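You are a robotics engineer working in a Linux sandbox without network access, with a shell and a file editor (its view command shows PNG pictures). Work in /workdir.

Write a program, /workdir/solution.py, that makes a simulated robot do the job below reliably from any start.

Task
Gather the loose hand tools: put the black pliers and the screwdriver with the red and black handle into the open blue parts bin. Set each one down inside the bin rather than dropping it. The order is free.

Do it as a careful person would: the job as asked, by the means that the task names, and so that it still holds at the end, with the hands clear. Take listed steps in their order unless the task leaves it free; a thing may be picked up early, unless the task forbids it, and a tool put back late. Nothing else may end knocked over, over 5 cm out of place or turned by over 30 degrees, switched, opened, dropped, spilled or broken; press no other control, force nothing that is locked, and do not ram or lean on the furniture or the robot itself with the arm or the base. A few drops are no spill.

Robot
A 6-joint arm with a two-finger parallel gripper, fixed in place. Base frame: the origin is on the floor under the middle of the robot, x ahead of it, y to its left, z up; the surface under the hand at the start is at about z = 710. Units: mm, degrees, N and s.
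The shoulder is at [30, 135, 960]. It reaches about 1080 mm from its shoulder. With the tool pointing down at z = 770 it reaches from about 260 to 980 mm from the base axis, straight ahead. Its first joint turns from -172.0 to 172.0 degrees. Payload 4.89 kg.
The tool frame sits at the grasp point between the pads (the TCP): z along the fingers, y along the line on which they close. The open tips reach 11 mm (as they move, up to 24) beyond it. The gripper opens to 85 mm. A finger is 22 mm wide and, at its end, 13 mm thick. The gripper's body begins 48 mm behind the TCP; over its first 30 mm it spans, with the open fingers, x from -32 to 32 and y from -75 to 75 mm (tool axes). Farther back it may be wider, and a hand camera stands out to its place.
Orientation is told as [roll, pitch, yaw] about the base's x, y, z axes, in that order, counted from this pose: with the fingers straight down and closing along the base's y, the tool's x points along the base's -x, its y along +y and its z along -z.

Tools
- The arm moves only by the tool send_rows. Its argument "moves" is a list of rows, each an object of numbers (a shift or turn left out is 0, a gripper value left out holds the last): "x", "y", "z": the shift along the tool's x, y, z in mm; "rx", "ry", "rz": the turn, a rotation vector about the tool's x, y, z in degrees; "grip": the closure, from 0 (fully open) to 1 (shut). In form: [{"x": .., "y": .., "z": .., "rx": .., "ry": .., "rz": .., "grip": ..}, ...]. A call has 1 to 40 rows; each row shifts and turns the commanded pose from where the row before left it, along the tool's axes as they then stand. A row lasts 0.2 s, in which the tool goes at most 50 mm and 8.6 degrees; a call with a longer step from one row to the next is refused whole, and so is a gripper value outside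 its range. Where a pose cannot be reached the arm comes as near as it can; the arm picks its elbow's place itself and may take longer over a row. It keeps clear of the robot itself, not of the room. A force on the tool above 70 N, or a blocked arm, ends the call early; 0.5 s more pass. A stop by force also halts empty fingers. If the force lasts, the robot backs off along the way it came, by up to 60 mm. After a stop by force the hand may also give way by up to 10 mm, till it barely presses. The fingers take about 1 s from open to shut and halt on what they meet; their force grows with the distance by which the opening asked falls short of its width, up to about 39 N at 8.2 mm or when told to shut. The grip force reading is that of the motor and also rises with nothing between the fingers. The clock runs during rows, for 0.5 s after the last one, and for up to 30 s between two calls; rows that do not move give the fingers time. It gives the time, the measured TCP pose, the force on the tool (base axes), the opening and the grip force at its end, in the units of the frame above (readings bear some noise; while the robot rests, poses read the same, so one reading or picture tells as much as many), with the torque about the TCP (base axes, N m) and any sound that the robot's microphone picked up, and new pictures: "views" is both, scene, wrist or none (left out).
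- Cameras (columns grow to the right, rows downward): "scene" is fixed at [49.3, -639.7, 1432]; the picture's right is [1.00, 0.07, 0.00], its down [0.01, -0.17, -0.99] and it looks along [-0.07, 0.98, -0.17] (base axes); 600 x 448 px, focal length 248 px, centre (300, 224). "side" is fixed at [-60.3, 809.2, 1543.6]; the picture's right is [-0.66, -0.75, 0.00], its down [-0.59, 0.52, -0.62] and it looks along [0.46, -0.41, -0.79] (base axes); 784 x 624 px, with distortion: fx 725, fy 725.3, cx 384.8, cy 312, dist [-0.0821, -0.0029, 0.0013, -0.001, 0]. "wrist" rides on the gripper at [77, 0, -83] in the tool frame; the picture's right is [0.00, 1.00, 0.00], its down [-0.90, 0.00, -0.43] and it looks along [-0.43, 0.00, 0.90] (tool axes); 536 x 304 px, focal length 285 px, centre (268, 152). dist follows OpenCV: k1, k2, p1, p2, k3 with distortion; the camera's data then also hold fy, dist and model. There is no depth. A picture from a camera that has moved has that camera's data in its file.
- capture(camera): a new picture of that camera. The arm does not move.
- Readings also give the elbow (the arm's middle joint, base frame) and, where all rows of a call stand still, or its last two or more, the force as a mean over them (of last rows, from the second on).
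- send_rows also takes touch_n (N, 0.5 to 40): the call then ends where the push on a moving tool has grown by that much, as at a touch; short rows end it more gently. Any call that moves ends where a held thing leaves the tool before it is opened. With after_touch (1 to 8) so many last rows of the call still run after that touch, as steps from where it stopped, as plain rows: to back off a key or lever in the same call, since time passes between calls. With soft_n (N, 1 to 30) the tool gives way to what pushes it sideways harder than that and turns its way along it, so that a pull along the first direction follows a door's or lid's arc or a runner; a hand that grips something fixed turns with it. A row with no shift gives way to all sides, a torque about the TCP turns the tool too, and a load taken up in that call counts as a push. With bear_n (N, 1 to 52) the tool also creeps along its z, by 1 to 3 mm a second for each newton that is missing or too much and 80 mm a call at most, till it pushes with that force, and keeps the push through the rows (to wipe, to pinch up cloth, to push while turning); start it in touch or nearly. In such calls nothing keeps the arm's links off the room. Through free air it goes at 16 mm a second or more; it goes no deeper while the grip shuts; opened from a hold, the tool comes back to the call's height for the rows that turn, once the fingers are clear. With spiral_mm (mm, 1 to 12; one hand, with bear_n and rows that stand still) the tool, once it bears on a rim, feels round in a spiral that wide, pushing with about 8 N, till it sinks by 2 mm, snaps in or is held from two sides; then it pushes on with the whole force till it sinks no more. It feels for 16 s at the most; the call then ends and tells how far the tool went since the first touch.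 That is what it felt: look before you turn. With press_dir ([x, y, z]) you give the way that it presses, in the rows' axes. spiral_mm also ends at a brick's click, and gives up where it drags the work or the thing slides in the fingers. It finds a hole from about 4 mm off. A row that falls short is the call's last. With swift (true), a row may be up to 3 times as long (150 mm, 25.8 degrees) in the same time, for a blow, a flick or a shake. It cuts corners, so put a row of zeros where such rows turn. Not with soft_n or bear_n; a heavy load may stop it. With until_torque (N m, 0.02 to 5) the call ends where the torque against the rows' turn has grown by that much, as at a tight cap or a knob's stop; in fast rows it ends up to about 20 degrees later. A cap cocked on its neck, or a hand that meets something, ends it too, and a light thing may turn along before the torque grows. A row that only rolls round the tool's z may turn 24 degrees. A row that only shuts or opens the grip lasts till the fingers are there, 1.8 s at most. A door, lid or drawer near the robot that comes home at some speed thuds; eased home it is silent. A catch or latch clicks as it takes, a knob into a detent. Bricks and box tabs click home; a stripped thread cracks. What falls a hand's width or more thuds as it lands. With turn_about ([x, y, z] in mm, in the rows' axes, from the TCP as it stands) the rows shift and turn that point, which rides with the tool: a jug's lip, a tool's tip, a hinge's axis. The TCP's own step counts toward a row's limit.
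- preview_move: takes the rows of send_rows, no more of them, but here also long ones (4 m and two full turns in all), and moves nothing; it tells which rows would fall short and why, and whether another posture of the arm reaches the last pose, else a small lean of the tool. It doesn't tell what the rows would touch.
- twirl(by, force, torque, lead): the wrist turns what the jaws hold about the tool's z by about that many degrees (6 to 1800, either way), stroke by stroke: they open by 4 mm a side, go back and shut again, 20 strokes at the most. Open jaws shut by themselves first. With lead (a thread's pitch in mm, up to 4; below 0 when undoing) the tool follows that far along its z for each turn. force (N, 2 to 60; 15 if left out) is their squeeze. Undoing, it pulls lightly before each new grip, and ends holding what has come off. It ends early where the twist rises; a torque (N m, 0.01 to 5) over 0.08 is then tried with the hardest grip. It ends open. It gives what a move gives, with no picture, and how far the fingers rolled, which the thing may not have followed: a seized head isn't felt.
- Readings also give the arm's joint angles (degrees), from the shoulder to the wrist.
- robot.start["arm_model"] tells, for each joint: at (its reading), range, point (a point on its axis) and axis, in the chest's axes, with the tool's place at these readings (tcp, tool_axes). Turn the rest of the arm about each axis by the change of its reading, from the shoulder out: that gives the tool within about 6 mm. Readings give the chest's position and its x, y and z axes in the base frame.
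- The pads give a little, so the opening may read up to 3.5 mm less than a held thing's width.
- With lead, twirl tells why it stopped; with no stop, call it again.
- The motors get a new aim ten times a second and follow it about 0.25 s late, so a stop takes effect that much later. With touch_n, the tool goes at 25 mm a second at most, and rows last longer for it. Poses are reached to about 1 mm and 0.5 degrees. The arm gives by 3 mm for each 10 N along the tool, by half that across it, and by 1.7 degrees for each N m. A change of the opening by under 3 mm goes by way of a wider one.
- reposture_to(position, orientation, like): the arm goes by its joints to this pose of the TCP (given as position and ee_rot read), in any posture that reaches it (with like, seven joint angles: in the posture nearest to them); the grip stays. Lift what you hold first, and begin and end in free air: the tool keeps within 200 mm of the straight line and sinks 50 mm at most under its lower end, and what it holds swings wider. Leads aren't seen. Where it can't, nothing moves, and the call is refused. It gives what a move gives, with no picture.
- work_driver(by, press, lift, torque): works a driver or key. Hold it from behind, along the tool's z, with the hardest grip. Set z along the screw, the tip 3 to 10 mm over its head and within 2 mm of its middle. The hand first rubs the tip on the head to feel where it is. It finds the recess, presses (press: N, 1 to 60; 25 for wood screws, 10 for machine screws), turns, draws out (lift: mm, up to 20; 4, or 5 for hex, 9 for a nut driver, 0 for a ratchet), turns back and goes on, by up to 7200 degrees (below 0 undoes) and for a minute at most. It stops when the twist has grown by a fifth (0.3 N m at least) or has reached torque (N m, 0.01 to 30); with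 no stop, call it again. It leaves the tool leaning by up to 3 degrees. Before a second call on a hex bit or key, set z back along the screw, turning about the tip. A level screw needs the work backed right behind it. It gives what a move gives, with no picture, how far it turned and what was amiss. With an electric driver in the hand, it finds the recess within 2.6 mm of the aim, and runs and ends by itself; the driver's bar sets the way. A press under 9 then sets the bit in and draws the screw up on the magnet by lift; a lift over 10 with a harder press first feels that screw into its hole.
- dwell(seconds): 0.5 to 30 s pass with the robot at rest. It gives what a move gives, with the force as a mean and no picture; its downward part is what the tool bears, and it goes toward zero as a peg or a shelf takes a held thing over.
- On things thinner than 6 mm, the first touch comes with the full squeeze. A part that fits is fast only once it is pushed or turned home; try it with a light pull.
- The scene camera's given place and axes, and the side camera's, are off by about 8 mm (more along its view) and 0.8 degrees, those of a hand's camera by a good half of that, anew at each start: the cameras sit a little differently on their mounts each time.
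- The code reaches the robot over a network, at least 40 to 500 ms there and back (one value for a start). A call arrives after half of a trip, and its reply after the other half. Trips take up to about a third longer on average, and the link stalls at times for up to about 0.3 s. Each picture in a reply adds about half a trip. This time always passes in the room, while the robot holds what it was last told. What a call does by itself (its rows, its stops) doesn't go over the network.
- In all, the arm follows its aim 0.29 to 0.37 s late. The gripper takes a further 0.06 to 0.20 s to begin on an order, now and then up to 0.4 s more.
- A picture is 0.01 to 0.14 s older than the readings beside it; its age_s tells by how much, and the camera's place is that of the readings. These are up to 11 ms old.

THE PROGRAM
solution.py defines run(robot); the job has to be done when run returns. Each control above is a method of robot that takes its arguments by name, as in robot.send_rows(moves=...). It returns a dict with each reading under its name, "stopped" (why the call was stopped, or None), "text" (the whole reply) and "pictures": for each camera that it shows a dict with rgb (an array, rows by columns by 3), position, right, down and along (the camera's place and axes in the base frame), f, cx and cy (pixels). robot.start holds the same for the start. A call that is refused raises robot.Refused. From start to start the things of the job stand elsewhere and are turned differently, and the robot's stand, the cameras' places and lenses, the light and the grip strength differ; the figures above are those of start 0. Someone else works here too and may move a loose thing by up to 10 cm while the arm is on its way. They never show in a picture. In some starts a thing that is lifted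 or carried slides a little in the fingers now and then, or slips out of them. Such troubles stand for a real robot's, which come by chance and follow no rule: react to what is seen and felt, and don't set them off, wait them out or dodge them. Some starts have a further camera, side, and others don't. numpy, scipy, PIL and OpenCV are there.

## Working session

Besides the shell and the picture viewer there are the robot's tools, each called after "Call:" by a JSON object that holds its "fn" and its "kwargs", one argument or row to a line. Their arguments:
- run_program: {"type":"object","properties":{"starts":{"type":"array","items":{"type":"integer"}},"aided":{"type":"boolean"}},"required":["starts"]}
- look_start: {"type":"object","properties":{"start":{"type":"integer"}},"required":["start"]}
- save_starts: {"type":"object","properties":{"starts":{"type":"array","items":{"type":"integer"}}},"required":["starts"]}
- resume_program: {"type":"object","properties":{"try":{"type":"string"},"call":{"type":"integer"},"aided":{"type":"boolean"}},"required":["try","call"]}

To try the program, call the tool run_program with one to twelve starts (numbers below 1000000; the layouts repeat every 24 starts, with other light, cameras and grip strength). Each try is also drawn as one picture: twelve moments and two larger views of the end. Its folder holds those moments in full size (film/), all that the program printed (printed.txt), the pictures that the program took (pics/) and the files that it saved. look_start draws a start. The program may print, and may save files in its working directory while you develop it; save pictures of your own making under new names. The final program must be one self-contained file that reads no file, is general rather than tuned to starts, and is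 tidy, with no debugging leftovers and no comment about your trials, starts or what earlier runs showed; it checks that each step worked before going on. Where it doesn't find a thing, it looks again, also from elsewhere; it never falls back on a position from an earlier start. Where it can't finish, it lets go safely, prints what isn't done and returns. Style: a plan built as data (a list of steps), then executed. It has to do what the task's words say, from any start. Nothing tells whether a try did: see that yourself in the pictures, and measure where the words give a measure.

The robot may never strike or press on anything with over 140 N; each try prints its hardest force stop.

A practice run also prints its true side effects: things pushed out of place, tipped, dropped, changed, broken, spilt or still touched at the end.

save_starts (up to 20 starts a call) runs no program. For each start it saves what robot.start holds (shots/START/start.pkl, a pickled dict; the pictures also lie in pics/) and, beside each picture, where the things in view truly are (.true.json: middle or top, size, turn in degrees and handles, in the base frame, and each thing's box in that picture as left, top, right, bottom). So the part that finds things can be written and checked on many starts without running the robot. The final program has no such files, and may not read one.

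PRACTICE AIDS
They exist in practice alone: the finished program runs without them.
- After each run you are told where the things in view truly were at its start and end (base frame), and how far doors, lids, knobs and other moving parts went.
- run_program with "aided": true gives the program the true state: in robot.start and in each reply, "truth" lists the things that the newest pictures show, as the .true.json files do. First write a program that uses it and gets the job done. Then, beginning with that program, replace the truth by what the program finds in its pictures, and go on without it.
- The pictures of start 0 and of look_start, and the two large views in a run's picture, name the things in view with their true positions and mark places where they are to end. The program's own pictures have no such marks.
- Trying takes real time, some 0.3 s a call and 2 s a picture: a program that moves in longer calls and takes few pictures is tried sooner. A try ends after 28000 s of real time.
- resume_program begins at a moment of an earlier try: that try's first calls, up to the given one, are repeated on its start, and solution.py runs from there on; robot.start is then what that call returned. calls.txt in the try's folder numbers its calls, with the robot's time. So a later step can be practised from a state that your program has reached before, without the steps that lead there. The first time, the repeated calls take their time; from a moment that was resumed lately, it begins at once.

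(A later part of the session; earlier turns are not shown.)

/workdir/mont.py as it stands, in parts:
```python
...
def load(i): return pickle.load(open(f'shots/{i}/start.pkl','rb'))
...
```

View /workdir/v/side0.png

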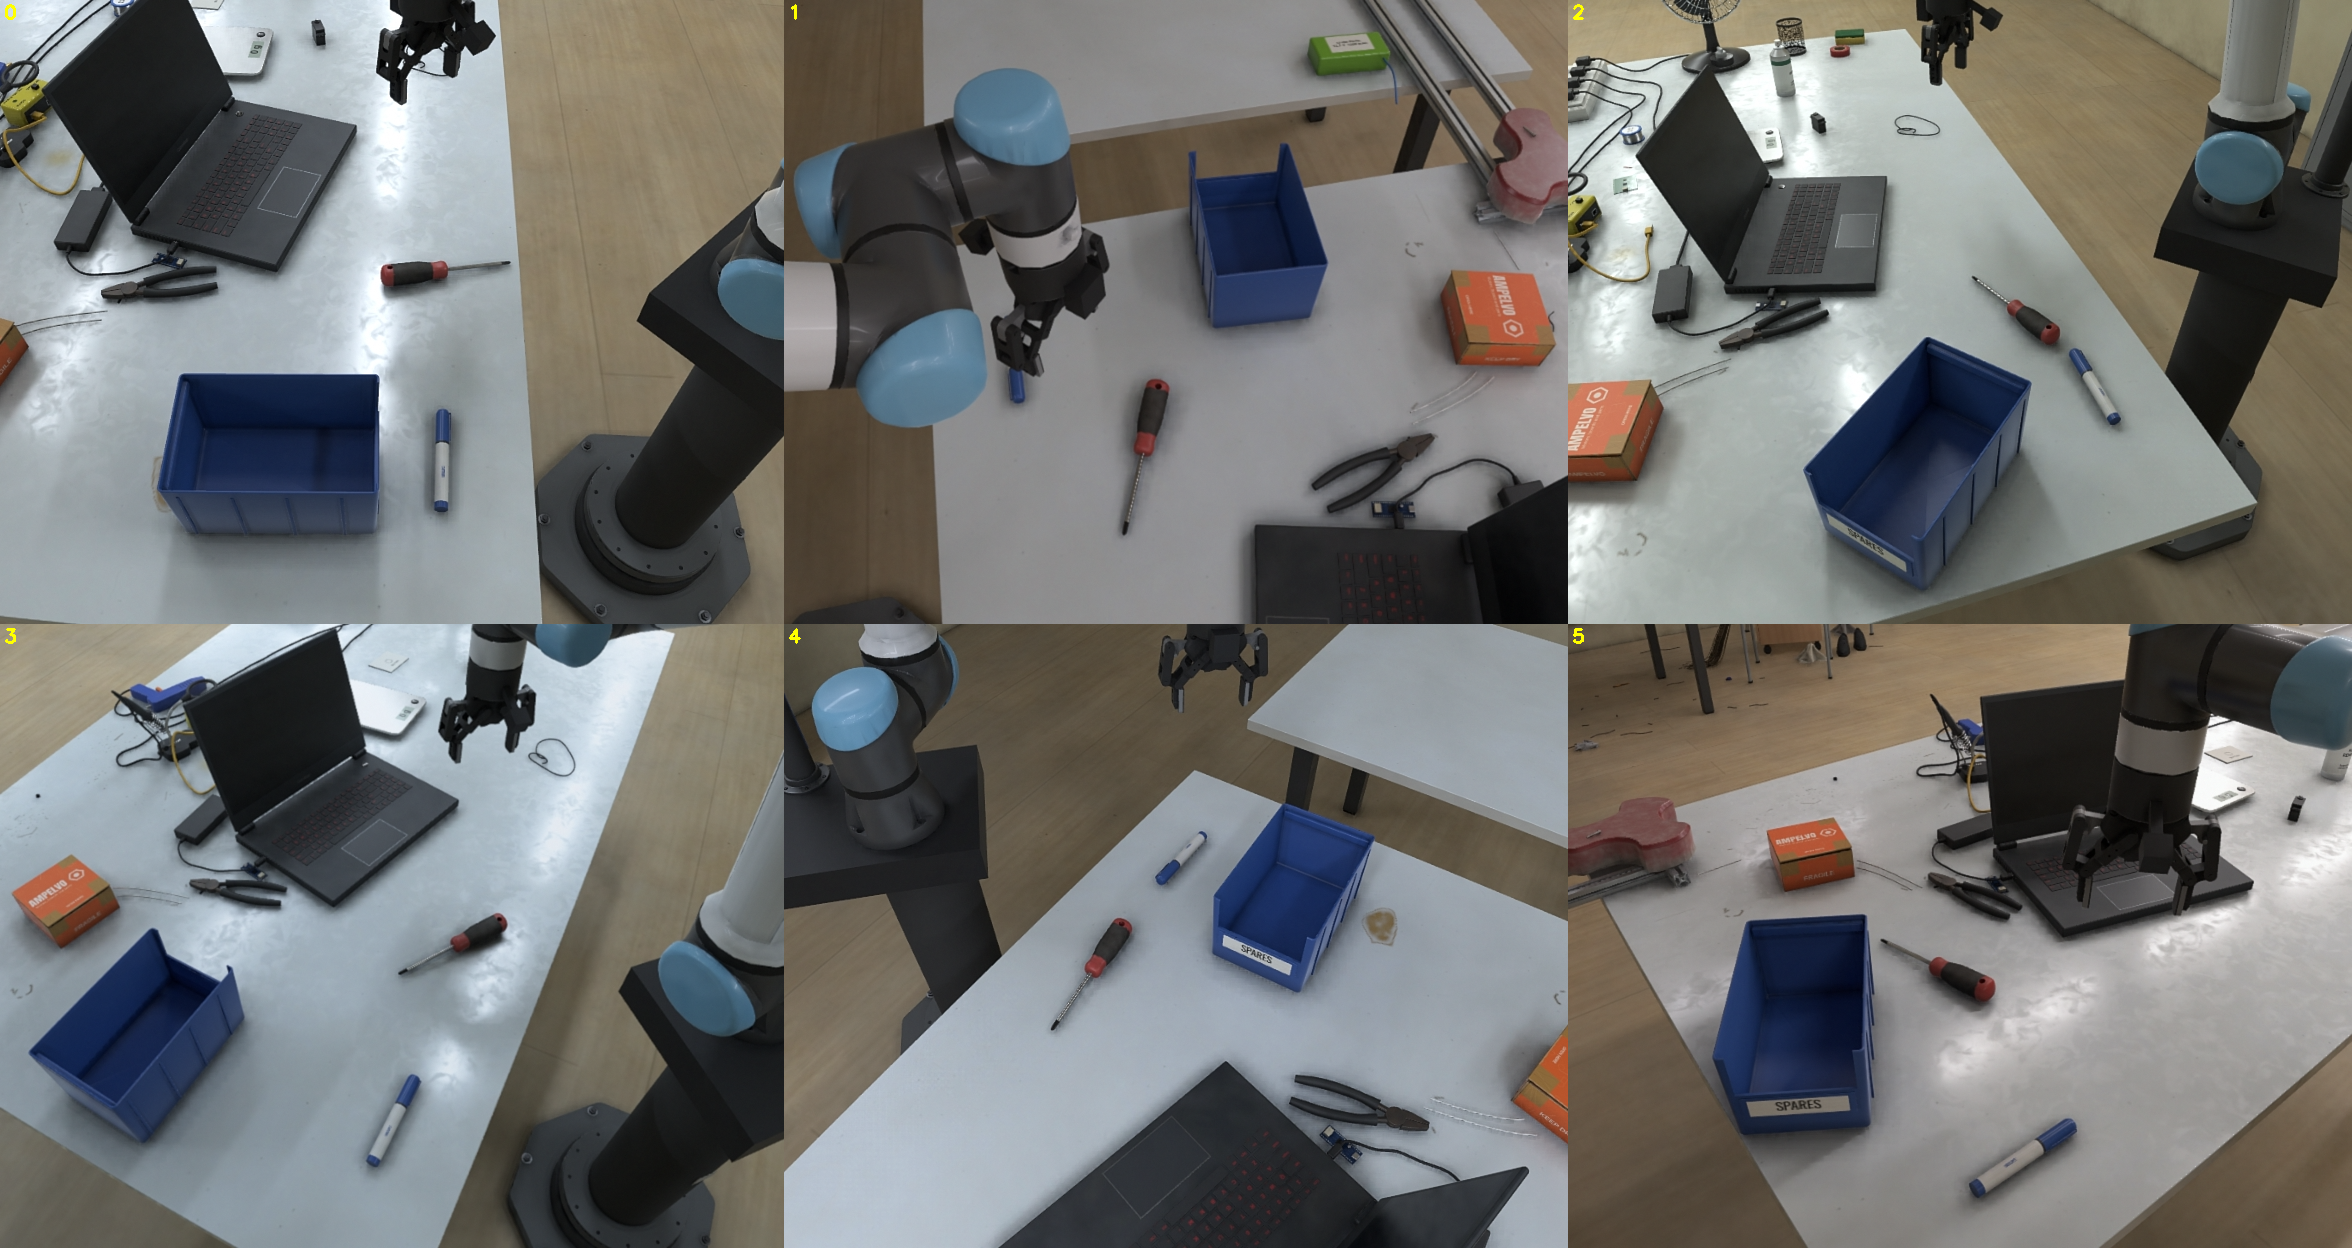

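View /workdir/v/wrist.png

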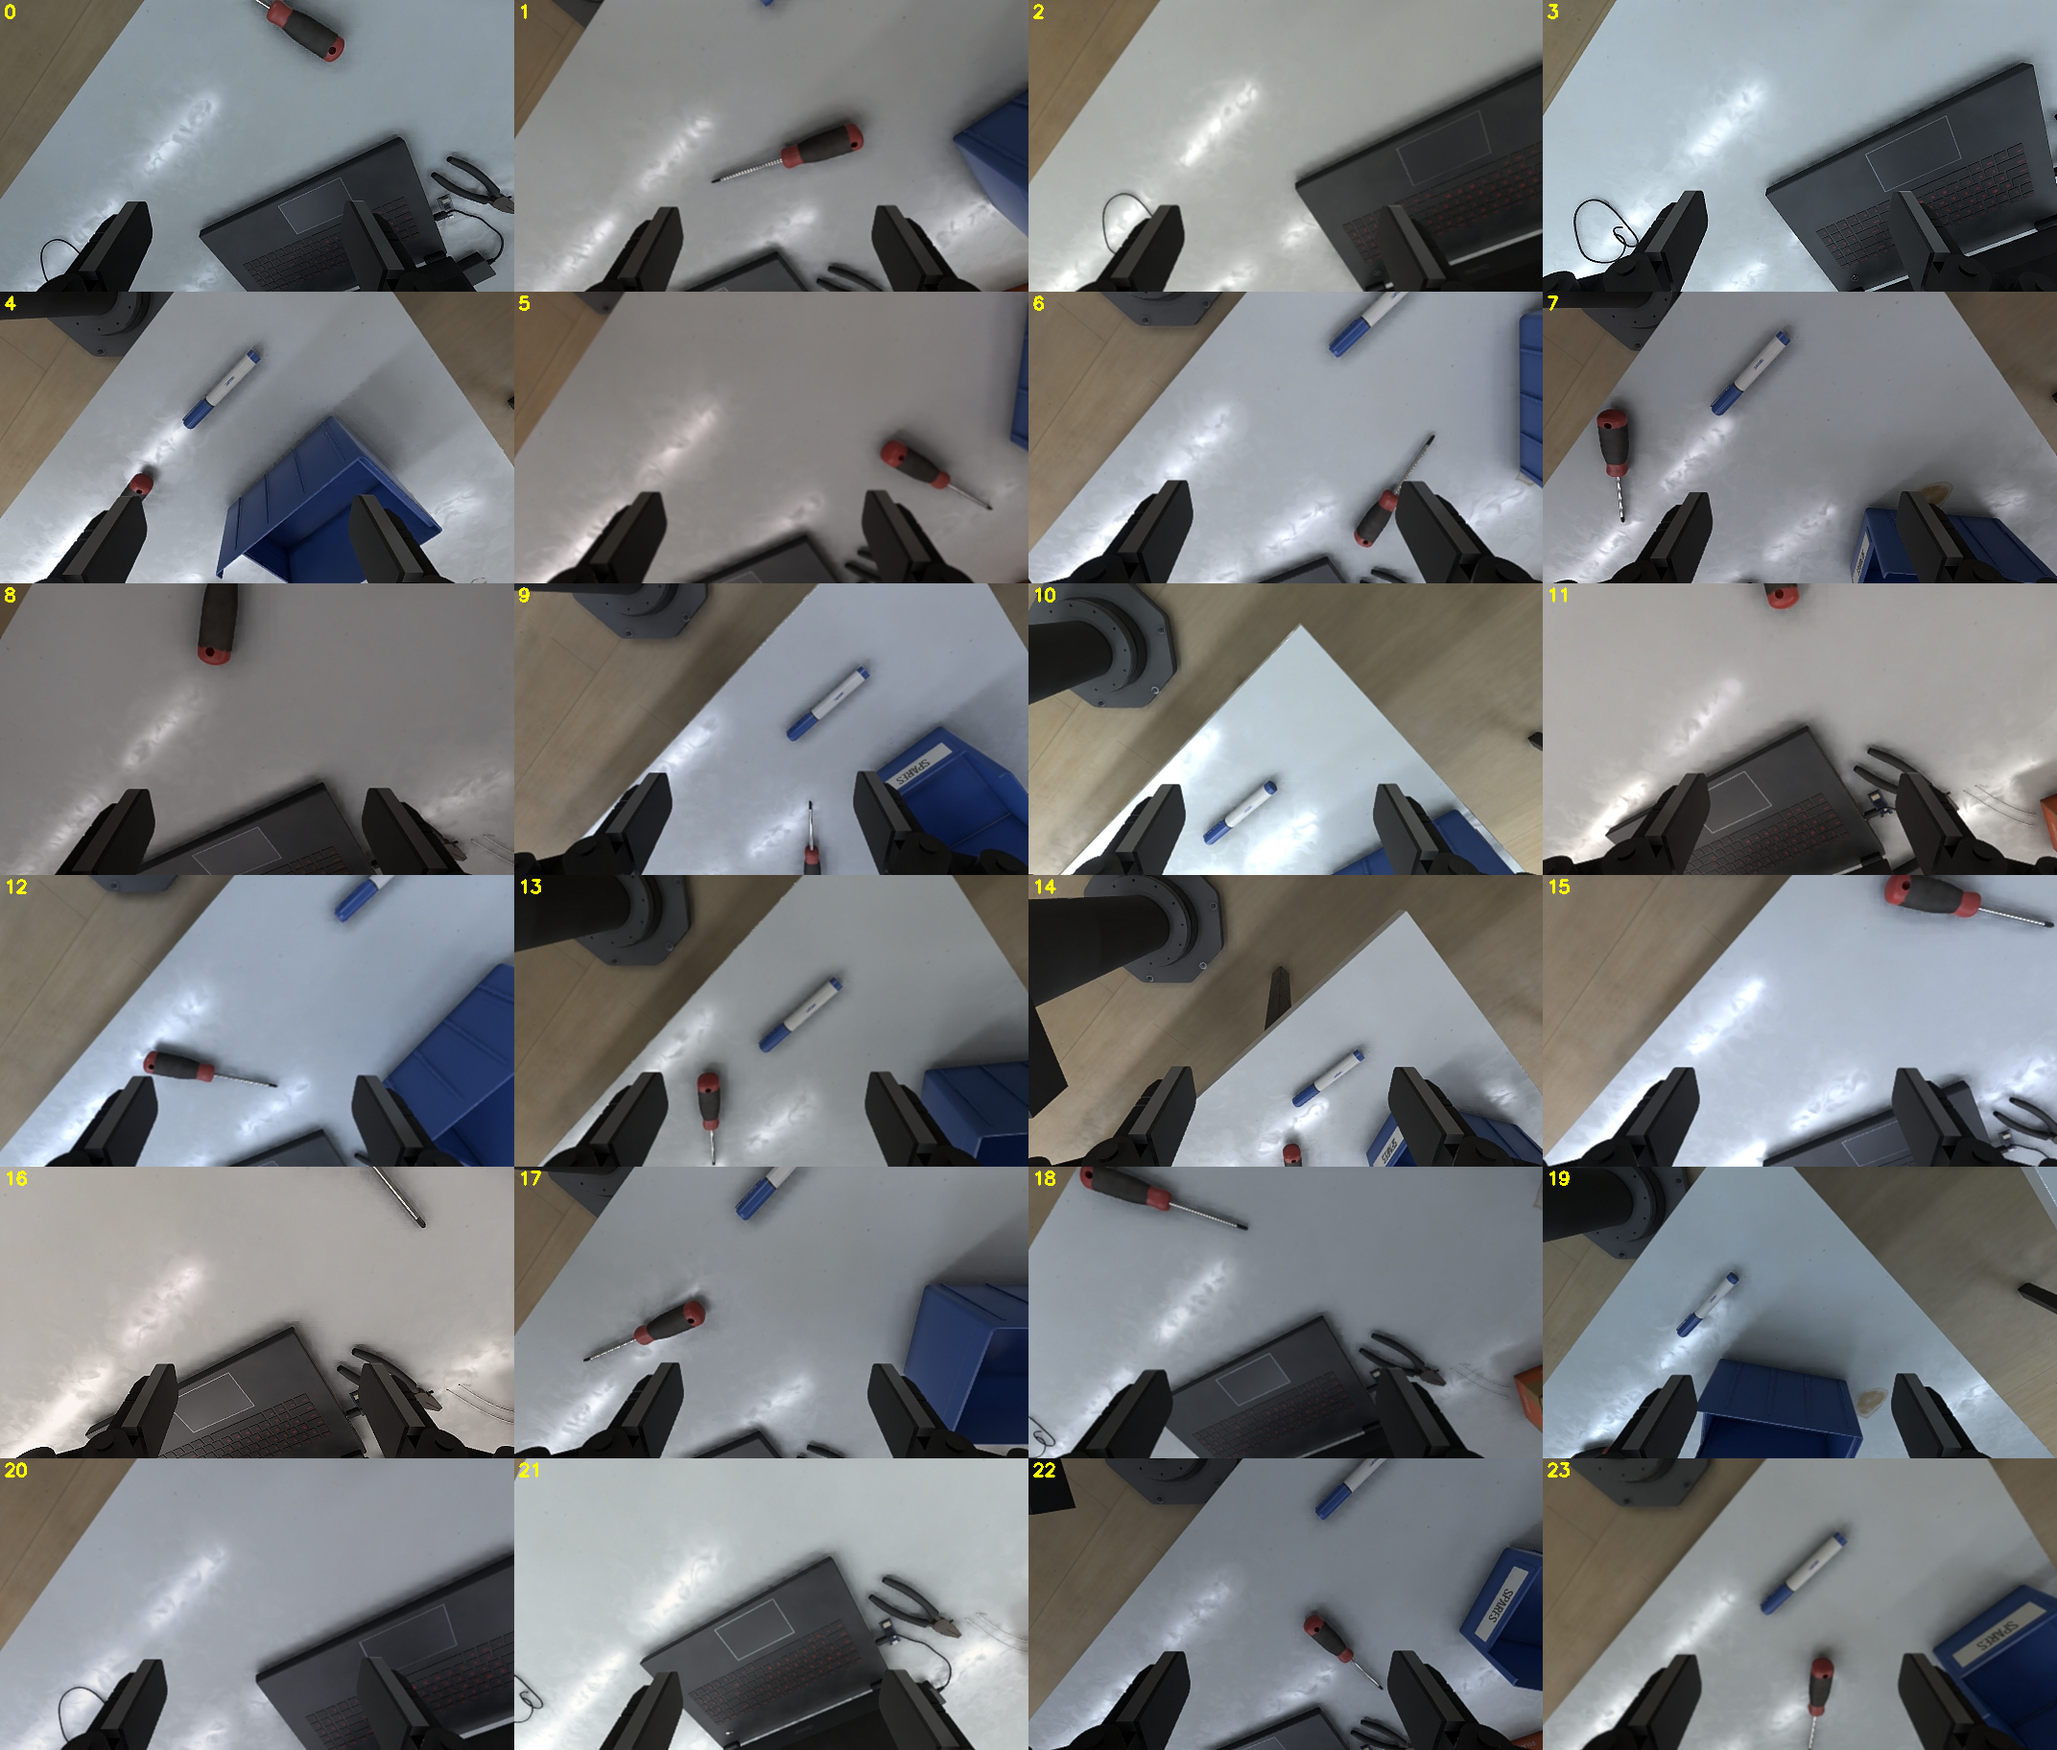

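View /workdir/v/scene.png

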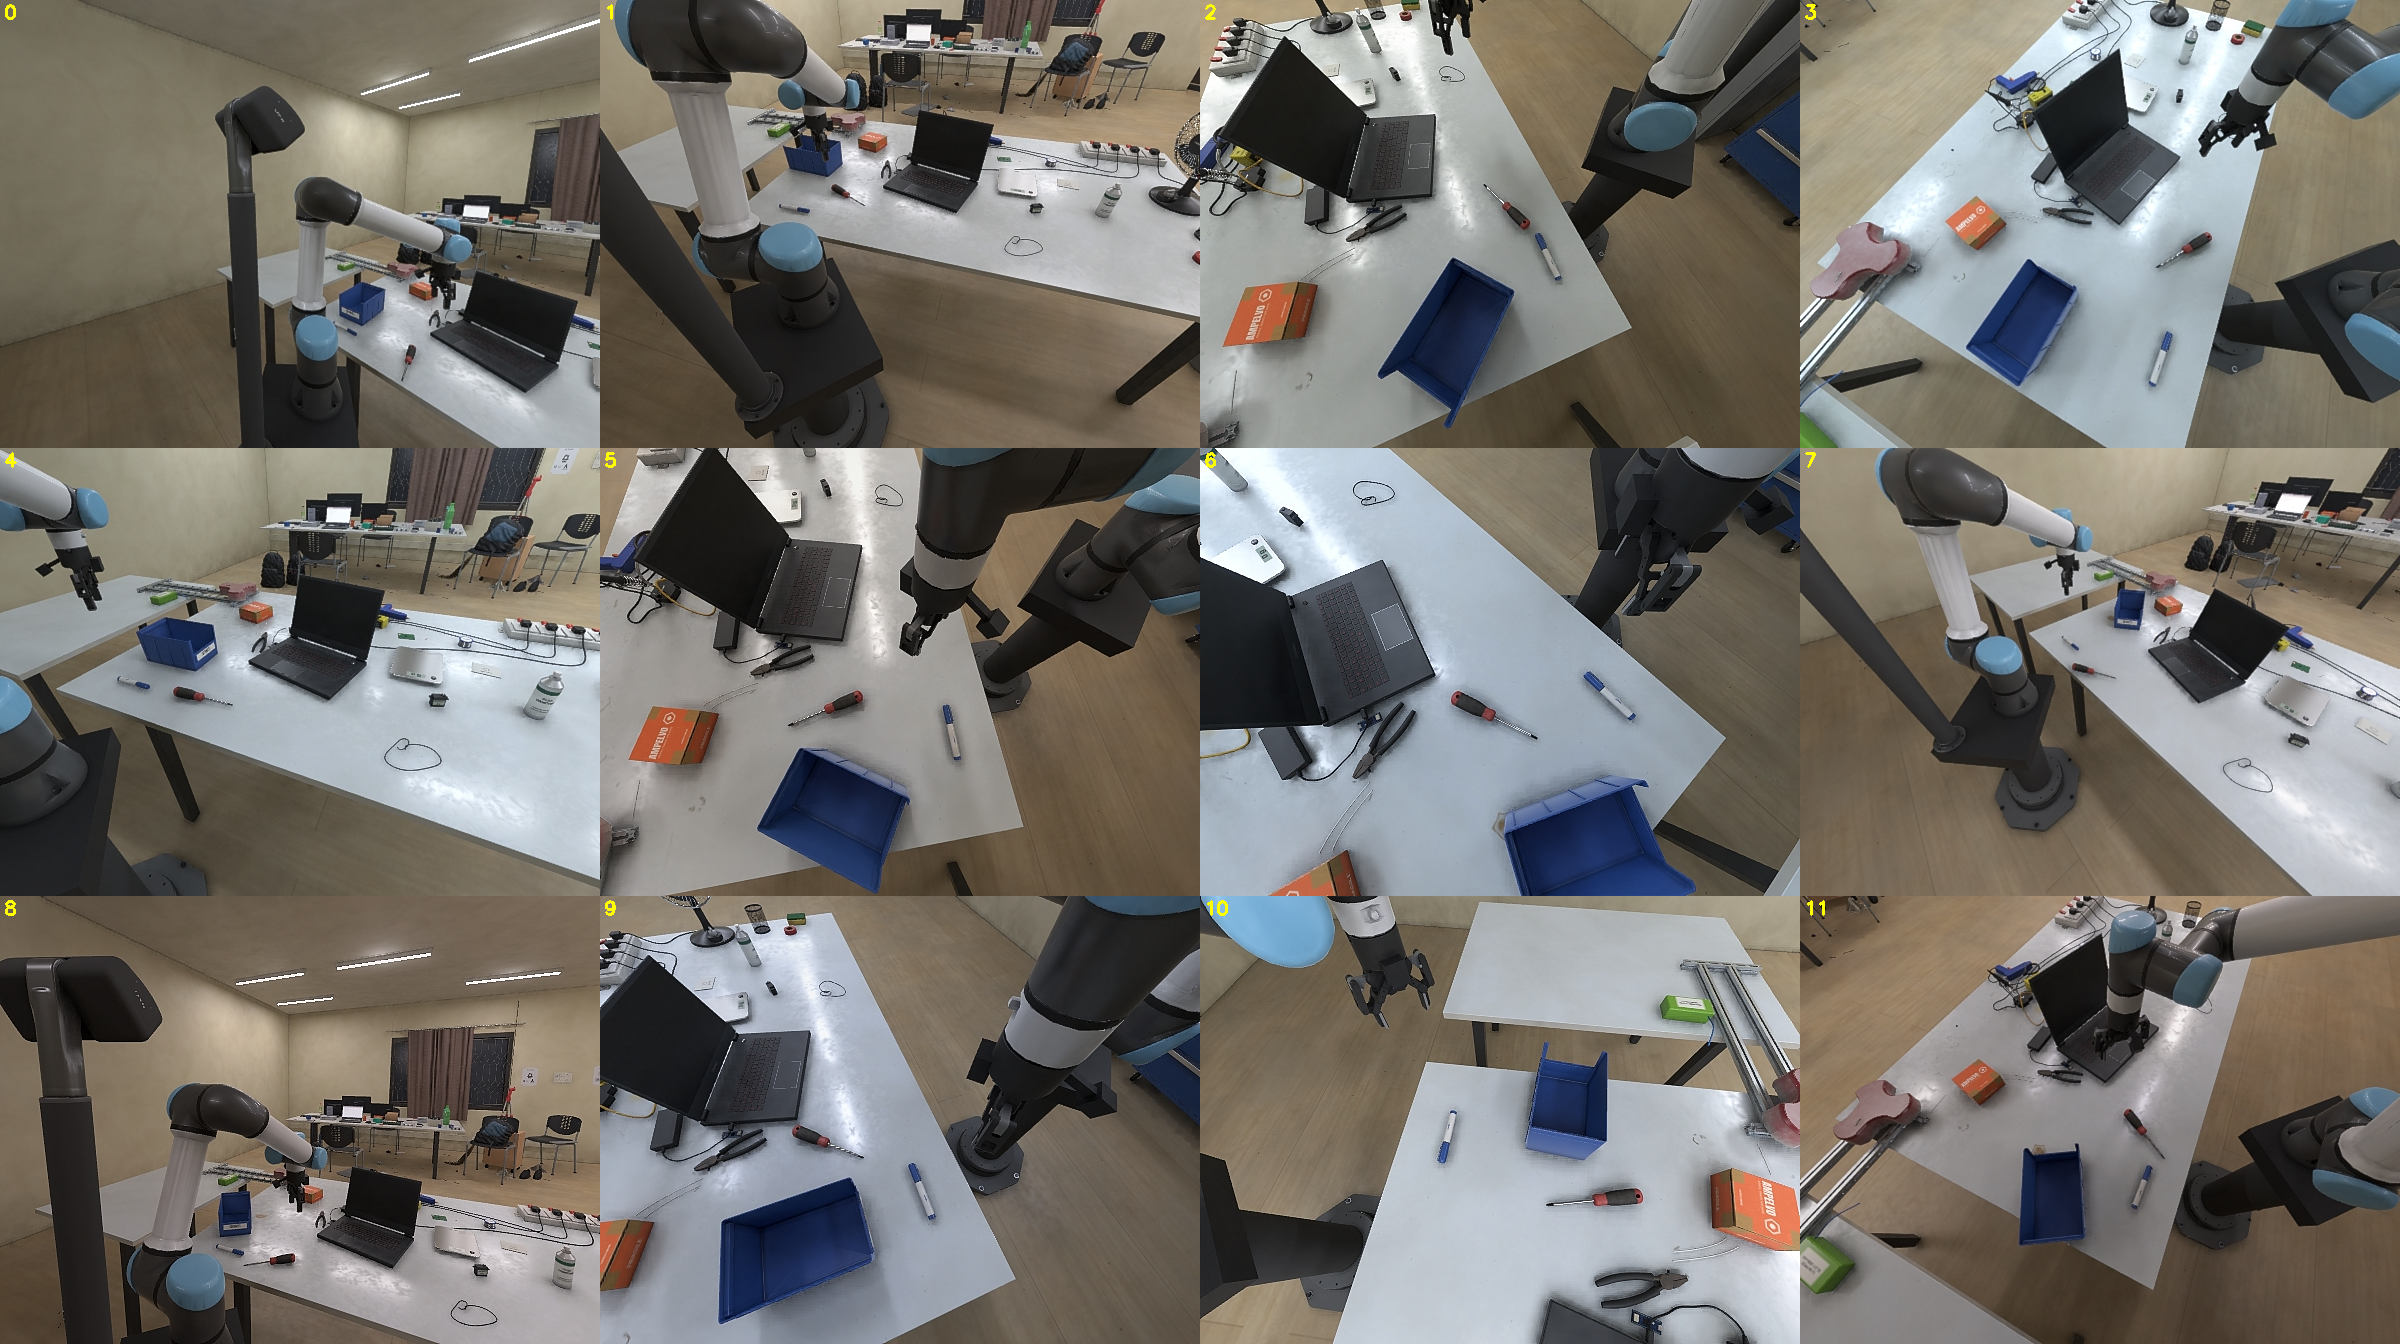

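View /workdir/v/side1.png

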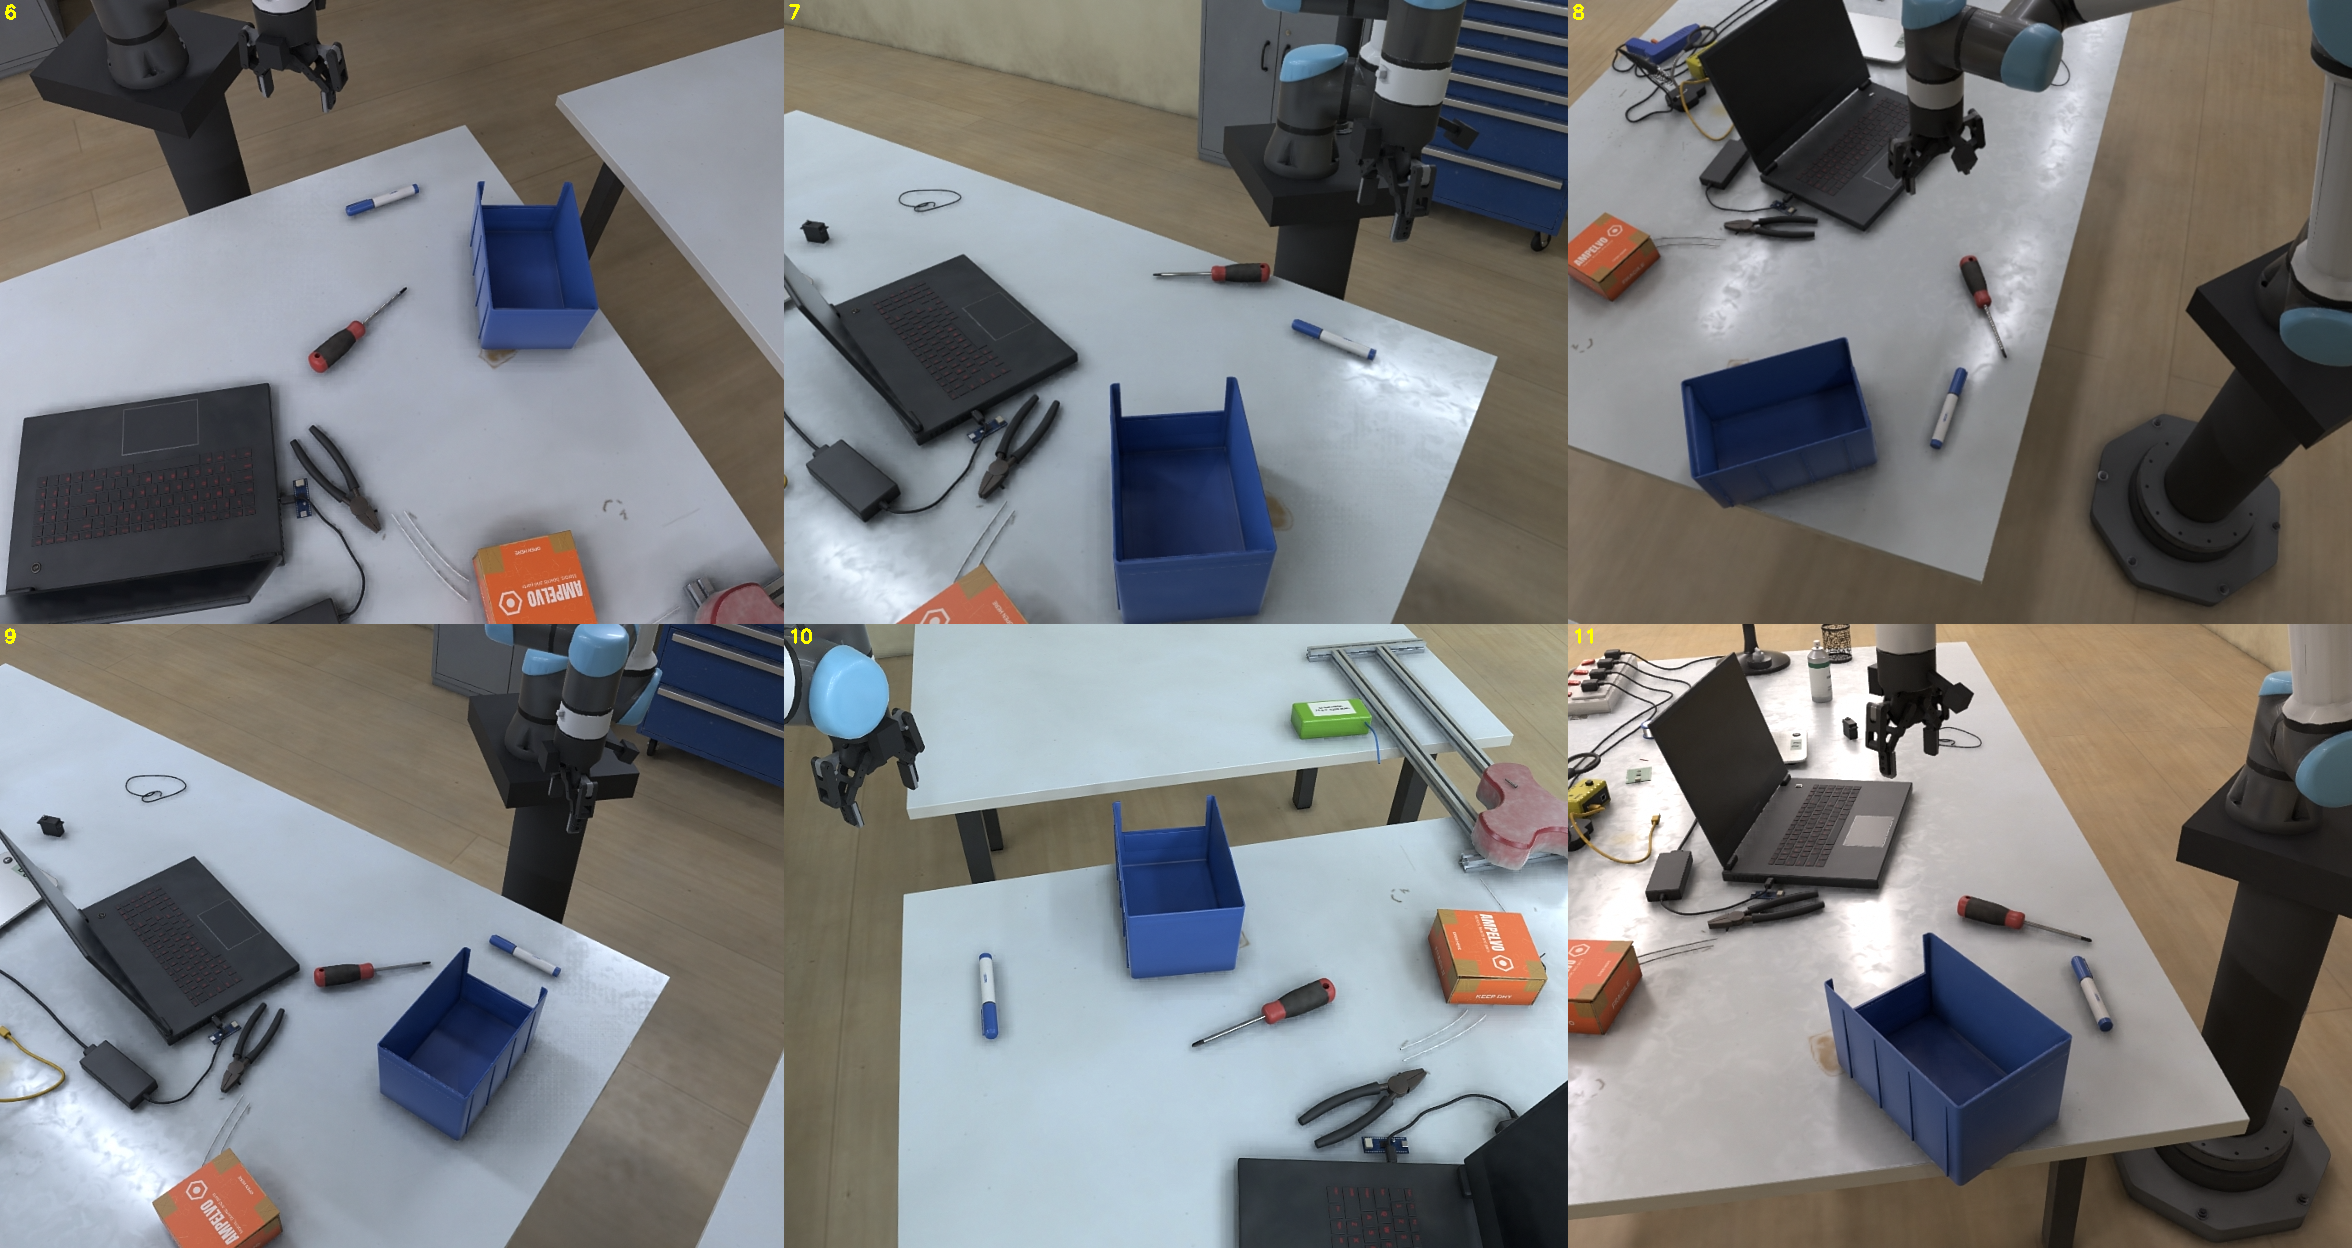

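```bash
cd /workdir; python3 - <<'E'
import json
for i in (11,16):
  T={}
  for c in ('scene','wrist','side'):
    for t in json.load(open(f'shots/{i}/pics/000_{c}.true.json'))['things']: T[t['name']]=t
  for t in T.values(): print(t)
E
cat > motion_dev.py <<'E'
import math, pickle, numpy as np
from scipy.spatial.transform import Rotation as Rot
R0=np.diag([-1.,1.,-1.])
def rot_of(ee): return Rot.from_euler('xyz',ee,degrees=True).as_matrix()@R0
def hand(yaw,pitch=0,roll=0):
    return Rot.from_euler('z',yaw,degrees=True).as_matrix()@Rot.from_euler('xy',[roll,pitch],degrees=True).as_matrix()@R0
class Arm:
    def __init__(s,robot):
        s.r=robot; s.last=robot.start; s.log=[('start',dict(robot.start))]
    @property
    def p(s): return np.array(s.last['position'],float)
    @property
    def R(s): return rot_of(s.last['ee_rot'])
    def send(s,rows,tag='',**k):
        s.last=s.r.send_rows(moves=rows,**k); s.log.append((tag,dict(s.last)))
        L=s.last
        print(tag,L['clock'],L['position'],L['ee_rot'],'F',L['contact_force'],'T',L['ft_torque'],'gap',L['finger_gap'],L['finger_force'],L['stopped'],L['joint angles'])
        return s.last
    def go(s,p,R=None,step=40,turn=8,grip=None,tag='',still=0,**k):
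        p=np.array(p,float); Ra=s.R; R=Ra if R is None else R; pa=s.p
        rv=Rot.from_matrix(Ra.T@R).as_rotvec(degrees=True)
        n=max(1,math.ceil(np.linalg.norm(p-pa)/step),math.ceil(np.linalg.norm(rv)/turn))
        rows=[];Rc=Ra
        for i in range(n):
            d=Rc.T@(p-pa)/n; w=rv/n
            row=dict(zip(('x','y','z','rx','ry','rz'),map(float,[*d,*w])))
            if grip is not None: row['grip']=grip
            rows.append(row); Rc=Rc@Rot.from_rotvec(w,degrees=True).as_matrix()
        rows+=[{'x':0}]*still
        return s.send(rows,tag,**k)
    def save(s): pickle.dump(s.log,open('log.pkl','wb'))
E
cat motion_dev.py > solution.py; cat >> solution.py <<'E'
def run(robot):
    a=Arm(robot)
    T={t['name']:t for t in robot.start['truth']}
    print(robot.start['truth'])
    b=T['parts bin']; bc=np.array(b.get('centre',b.get('top')))
    pl=np.array(T['black pliers']['centre']); sd=np.array(T['cross screwdriver']['centre'])
    def view(c,h,yaw,tag,back=60,pitch=0,views='wrist'):
        R=hand(yaw,pitch)
        p=np.array([c[0],c[1],710+h])+back*np.array([R[0,0],R[1,0],0])
        a.go(p,R,tag=tag,still=2,views=views)
    a.go([*a.p[:2],1100],tag='up',views='both')
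    print(a.last['text'])
    view([400,500],450,45,'ov',back=0)
    view([400,500],450,45,'ov2',back=0,pitch=15)
    for y in (45,-20,-80): view(bc,300,y,'bin',back=30)
    for y in (0,70,140): view(bc,230,y,'bin',back=0)
    view(pl,250,60,'pl',back=80)
    view(pl,120,60,'pl',back=40)
    view(pl,60,60,'pl',back=20,views='both')
    view(pl,250,60,'pl',back=80)
    view(sd,200,60,'sd',back=20)
    view(sd,80,60,'sd',back=0,views='both')
    a.save()
E
```

```text
{'name': 'black pliers', 'centre': [606.0, 605.0, 717.0], 'size': [172.0, 38.0, 14.0], 'yaw': -120.0, 'tilt': 0, 'foot_top_z': [710.0, 724.0], 'box': [139, 277, 257, 303]}
{'name': 'parts bin', 'centre': [185.0, 725.0, 772.0], 'size': [150.0, 235.0, 125.0], 'yaw': 75.0, 'tilt': 0, 'foot_top_z': [710.0, 835.0], 'handles': [[295.0, 696.0, 775.0]], 'box': [256, 309, 504, 562]}
{'name': 'cross screwdriver', 'centre': [280.0, 403.0, 725.0], 'size': [204.0, 34.0, 31.0], 'yaw': -165.0, 'tilt': 0, 'foot_top_z': [710.0, 741.0], 'handles': [[335.0, 417.0, 725.0]], 'box': [389, 271, 524, 318]}
{'name': 'pliers handle', 'centre': [619.0, 590.0, 717.0], 'moves': 'turns', 'axis': [0.0, 0.0, 1.0], 'pivot': [634.0, 640.0, 718.0], 'now': -0.0, 'shut_open': [0.0, 30.0], 'box': [140, 266, 251, 305]}
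{'name': 'space bar', 'centre': [678.0, 376.0, 731.0], 'handles': [[678.0, 376.0, 732.0]], 'moves': 'slides', 'axis': [0.0, 0.0, -1.0], 'now': -0.0, 'shut_open': [0.0, 2.0], 'box': [258, 195, 277, 221]}
{'name': 'laptop charging plug', 'centre': [663.0, 545.0, 722.0], 'size': [10.0, 11.0, 29.0], 'yaw': 117.0, 'tilt': 90, 'foot_top_z': [717.0, 727.0], 'box': [196, 255, 206, 265]}
{'name': 'blue circuit board', 'centre': [650.0, 563.0, 714.0], 'size': [52.0, 20.0, 8.0], 'yaw': 31.0, 'tilt': 0, 'foot_top_z': [710.0, 718.0], 'box': [182, 266, 217, 276]}
{'name': 'black laptop', 'centre': [718.0, 360.0, 720.0], 'size': [360.0, 255.0, 21.0], 'yaw': -60.0, 'tilt': 0, 'foot_top_z': [710.0, 731.0], 'box': [154, 150, 344, 266]}
{'name': 'laptop charging cord', 'centre': [694.0, 636.0, 716.0], 'corners': [[763.0, 678.0, 721.0], [738.0, 685.0, 718.0], [651.0, 570.0, 720.0], [656.0, 558.0, 722.0]], 'top_z': 722.0, 'box': [92, 262, 200, 292]}
{'name': 'marker pen', 'centre': [127.0, 481.0, 719.0], 'size': [135.0, 20.0, 18.0], 'yaw': -45.0, 'tilt': 0, 'foot_top_z': [710.0, 728.0], 'box': [503, 332, 545, 408]}
{'name': 'black laptop lid', 'centre': [854.0, 439.0, 858.0], 'handles': [[884.0, 456.0, 973.0]], 'moves': 'turns', 'axis': [-0.5, 0.87, 0.0], 'pivot': [821.0, 420.0, 736.0], 'now': 107.0, 'shut_open': [0.0, 105.0], 'box': [77, 27, 222, 243]}
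{'name': 'cut cable tie', 'centre': [664.0, 746.0, 711.0], 'corners': [[696.0, 811.0, 711.0], [696.0, 811.0, 711.0], [627.0, 684.0, 711.0], [627.0, 684.0, 711.0]], 'top_z': 711.0, 'box': [69, 314, 149, 334]}
{'name': 'black pliers', 'centre': [606.0, 605.0, 717.0], 'size': [172.0, 38.0, 14.0], 'yaw': -120.0, 'tilt': 0, 'foot_top_z': [710.0, 724.0], 'box': [300, 224, 382, 274]}
{'name': 'parts bin', 'centre': [264.0, 758.0, 772.0], 'size': [150.0, 235.0, 125.0], 'yaw': 159.0, 'tilt': 0, 'foot_top_z': [710.0, 835.0], 'handles': [[305.0, 865.0, 775.0]], 'box': [71, 296, 304, 495]}
{'name': 'cross screwdriver', 'centre': [328.0, 513.0, 725.0], 'size': [204.0, 34.0, 31.0], 'yaw': 49.0, 'tilt': 0, 'foot_top_z': [710.0, 741.0], 'handles': [[291.0, 471.0, 725.0]], 'box': [338, 347, 452, 433]}
{'name': 'space bar', 'centre': [678.0, 376.0, 731.0], 'handles': [[678.0, 376.0, 732.0]], 'moves': 'slides', 'axis': [0.0, 0.0, -1.0], 'now': -0.0, 'shut_open': [0.0, 2.0], 'box': [454, 207, 502, 228]}
{'name': 'pliers handle', 'centre': [619.0, 590.0, 717.0], 'moves': 'turns', 'axis': [0.0, 0.0, 1.0], 'pivot': [634.0, 640.0, 718.0], 'now': -0.0, 'shut_open': [0.0, 30.0], 'box': [299, 226, 393, 262]}
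{'name': 'laptop charging plug', 'centre': [663.0, 545.0, 722.0], 'size': [10.0, 11.0, 29.0], 'yaw': 117.0, 'tilt': 90, 'foot_top_z': [717.0, 727.0], 'box': [369, 221, 382, 230]}
{'name': 'blue circuit board', 'centre': [650.0, 563.0, 714.0], 'size': [52.0, 20.0, 8.0], 'yaw': 31.0, 'tilt': 0, 'foot_top_z': [710.0, 718.0], 'box': [355, 223, 380, 245]}
{'name': 'black laptop', 'centre': [718.0, 360.0, 720.0], 'size': [360.0, 255.0, 21.0], 'yaw': -60.0, 'tilt': 0, 'foot_top_z': [710.0, 731.0], 'box': [361, 138, 615, 291]}
{'name': 'marker pen', 'centre': [127.0, 481.0, 719.0], 'size': [135.0, 20.0, 18.0], 'yaw': -45.0, 'tilt': 0, 'foot_top_z': [710.0, 728.0], 'box': [362, 482, 455, 564]}
{'name': 'laptop charging cord', 'centre': [694.0, 636.0, 716.0], 'corners': [[763.0, 678.0, 721.0], [738.0, 685.0, 718.0], [651.0, 570.0, 720.0], [656.0, 558.0, 722.0]], 'top_z': 722.0, 'box': [300, 186, 371, 231]}
{'name': 'black laptop lid', 'centre': [854.0, 439.0, 858.0], 'handles': [[884.0, 456.0, 973.0]], 'moves': 'turns', 'axis': [-0.5, 0.87, 0.0], 'pivot': [821.0, 420.0, 736.0], 'now': 107.0, 'shut_open': [0.0, 105.0], 'box': [338, 17, 532, 190]}
```

Call:
{"fn": "run_program", "kwargs": {
  "starts": [0],
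  "aided": true
}}

```text
start 0: the program ran to its end; ended at 40 s after 15 calls; force stops 0; side effects: none; picture: runs/003_start0/film.png
truly, at the start (base frame, mm): black pliers middle [677.0, 605.0, 717.0], turned -120.0 degrees; parts bin top [311.0, 645.0, 714.0], turned -41.0 degrees; cross screwdriver middle [419.0, 257.0, 725.0], turned -120.0 degrees; space bar middle [749.0, 376.0, 731.0], slid to -0.0 (shut 0.0, open 2.0); black laptop middle [789.0, 360.0, 720.0], turned -60.0 degrees
truly, at the end (base frame, mm): black pliers middle [677.0, 605.0, 717.0], turned -120.0 degrees; parts bin top [311.0, 645.0, 714.0], turned -41.0 degrees; cross screwdriver middle [419.0, 257.0, 725.0], turned -120.0 degrees; marker pen middle [198.0, 481.0, 719.0], turned -45.0 degrees; space bar middle [749.0, 376.0, 731.0], slid to -0.0 (shut 0.0, open 2.0); black laptop middle [789.0, 360.0, 720.0], turned -60.0 degrees; parts bin middle [311.0, 645.0, 772.0], turned -41.0 degrees; laptop charging plug middle [734.0, 545.0, 722.0], turned 117.0 degrees; pliers handle middle [689.0, 590.0, 717.0], turned to -0.0 degrees (shut 0.0, open 30.0); blue circuit board middle [721.0, 563.0, 714.0], turned 31.0 degrees
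truly, parts that move: space bar slides from 0 (shut) to 2 (open) mm: -0 at the start, -0 to -0 on the way, -0 at the end; pliers handle turns from 0 (shut) to 30 (open) degrees: -0 at the start, -0 to -0 on the way, -0 at the end; black laptop lid turns from 0 (shut) to 105 (open) degrees: 107 at the start, 107 to 107 on the way, 107 at the end; orange box lid turns from 0 (shut) to 120 (open) degrees: 2 at the start, 2 to 2 on the way, 2 at the end
09.0, 235.6, 1099.4]
ee_rot: [0.0, -0.1, 0.0]
contact_force: [0.0, 0.1, -0.8]
ft_torque: [0.01, -0.01, 0.0]
finger_gap: 85.3
finger_force: 0.0
joint angles: [12.4, -0.1, 0.0, 96.5, 96.5, 90.0, 12.4]
elbow: [60.4, 3.8, 1386.9]
joints allow a turn about the tool's z of: [160.0, -180.0]
chest position: [0.0, 0.0, 960.1]
chest axes: [[1.0, 0.0, 0.0], [0.0, 1.0, 0.0], [0.0, 0.0, 1.0]]
ov 4.4 [397.1, 503.0, 1160.9] [0.2, 0.1, 44.8] F [-0.2, 0.7, 0.8] T [-0.01, -0.03, 0.0] gap 85.3 0.1 None [43.3, 13.6, 0.0, 72.0, 85.4, 89.8, -1.5]
ov2 6.1 [400.9, 498.1, 1160.1] [0.0, 14.8, 45.3] F [-1.0, 0.1, -0.5] T [0.0, -0.01, 0.0] gap 85.3 0.0 None [43.0, 23.4, 0.0, 56.4, 65.0, 90.6, -2.3]
bin 8.6 [292.1, 624.1, 1010.9] [-0.2, 0.2, 44.9] F [0.1, -0.5, 0.3] T [0.01, 0.03, 0.01] gap 85.3 0.0 None [58.1, 24.0, 0.0, 80.0, 103.8, 90.2, 13.2]
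bin 11.7 [282.3, 654.1, 1009.3] [-0.1, 0.0, -19.8] F [-0.6, 0.9, 0.5] T [-0.04, -0.02, -0.02] gap 85.3 0.1 None [60.0, 27.4, 0.0, 75.3, 102.6, 90.0, 79.9]
bin 14.6 [305.7, 675.0, 1009.0] [-0.1, 0.3, -80.3] F [1.1, -0.2, 0.2] T [0.01, 0.02, -0.02] gap 85.3 0.0 None [59.1, 31.1, 0.0, 69.7, 101.0, 89.7, 139.4]
bin 18.1 [311.7, 644.7, 940.1] [-0.1, 0.0, -0.1] F [0.4, -0.1, -0.7] T [0.02, 0.0, 0.01] gap 85.3 0.0 None [57.5, 30.4, 0.0, 81.2, 111.6, 90.0, 57.7]
bin 21.2 [310.5, 645.7, 940.3] [0.0, 0.0, 70.3] F [0.3, 0.1, -1.0] T [0.01, 0.0, -0.02] gap 85.3 0.0 None [57.6, 30.4, 0.0, 81.2, 111.7, 90.0, -12.7]
bin 24.3 [311.2, 644.4, 940.3] [-0.1, 0.1, 140.0] F [0.5, 0.1, 0.4] T [0.01, 0.02, 0.02] gap 85.3 0.0 None [57.6, 30.2, 0.0, 81.5, 111.8, 90.2, -82.4]
pl 27.8 [636.4, 535.1, 960.5] [-0.2, -0.1, 60.0] F [-0.7, 0.5, 0.4] T [-0.02, -0.03, -0.03] gap 85.3 0.2 None [33.1, 42.7, 0.0, 57.5, 100.5, 90.1, -26.9]
pl 29.9 [655.5, 570.5, 831.7] [-0.2, -0.1, 60.0] F [-0.5, 0.8, 0.4] T [0.0, -0.01, 0.02] gap 85.3 0.1 None [34.4, 54.2, 0.0, 55.9, 110.4, 90.1, -25.6]
pl 31.6 [666.8, 588.3, 767.6] [0.3, 0.1, 60.0] F [0.1, 0.1, -0.4] T [-0.02, 0.0, 0.0] gap 85.3 0.1 None [34.9, 61.6, 0.0, 51.2, 112.6, 89.8, -25.1]
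pl 34.2 [638.4, 534.4, 961.8] [0.3, 0.1, 60.0] F [0.3, -0.4, -0.5] T [-0.01, -0.03, -0.01] gap 85.3 0.1 None [32.9, 43.1, 0.0, 56.5, 99.4, 89.8, -27.2]
sd 37.5 [406.6, 240.7, 908.2] [-0.2, -0.1, 60.1] F [-0.1, -0.2, -0.6] T [0.0, 0.02, 0.0] gap 85.3 0.1 None [16.3, -1.9, 0.0, 128.7, 127.0, 90.0, -43.8]
sd 39.4 [421.2, 255.8, 790.7] [-0.1, -0.1, 60.0] F [0.4, -0.1, 0.6] T [-0.02, 0.0, -0.01] gap 85.3 0.0 None [17.7, 16.2, 0.0, 132.7, 149.0, 90.0, -42.3]
```

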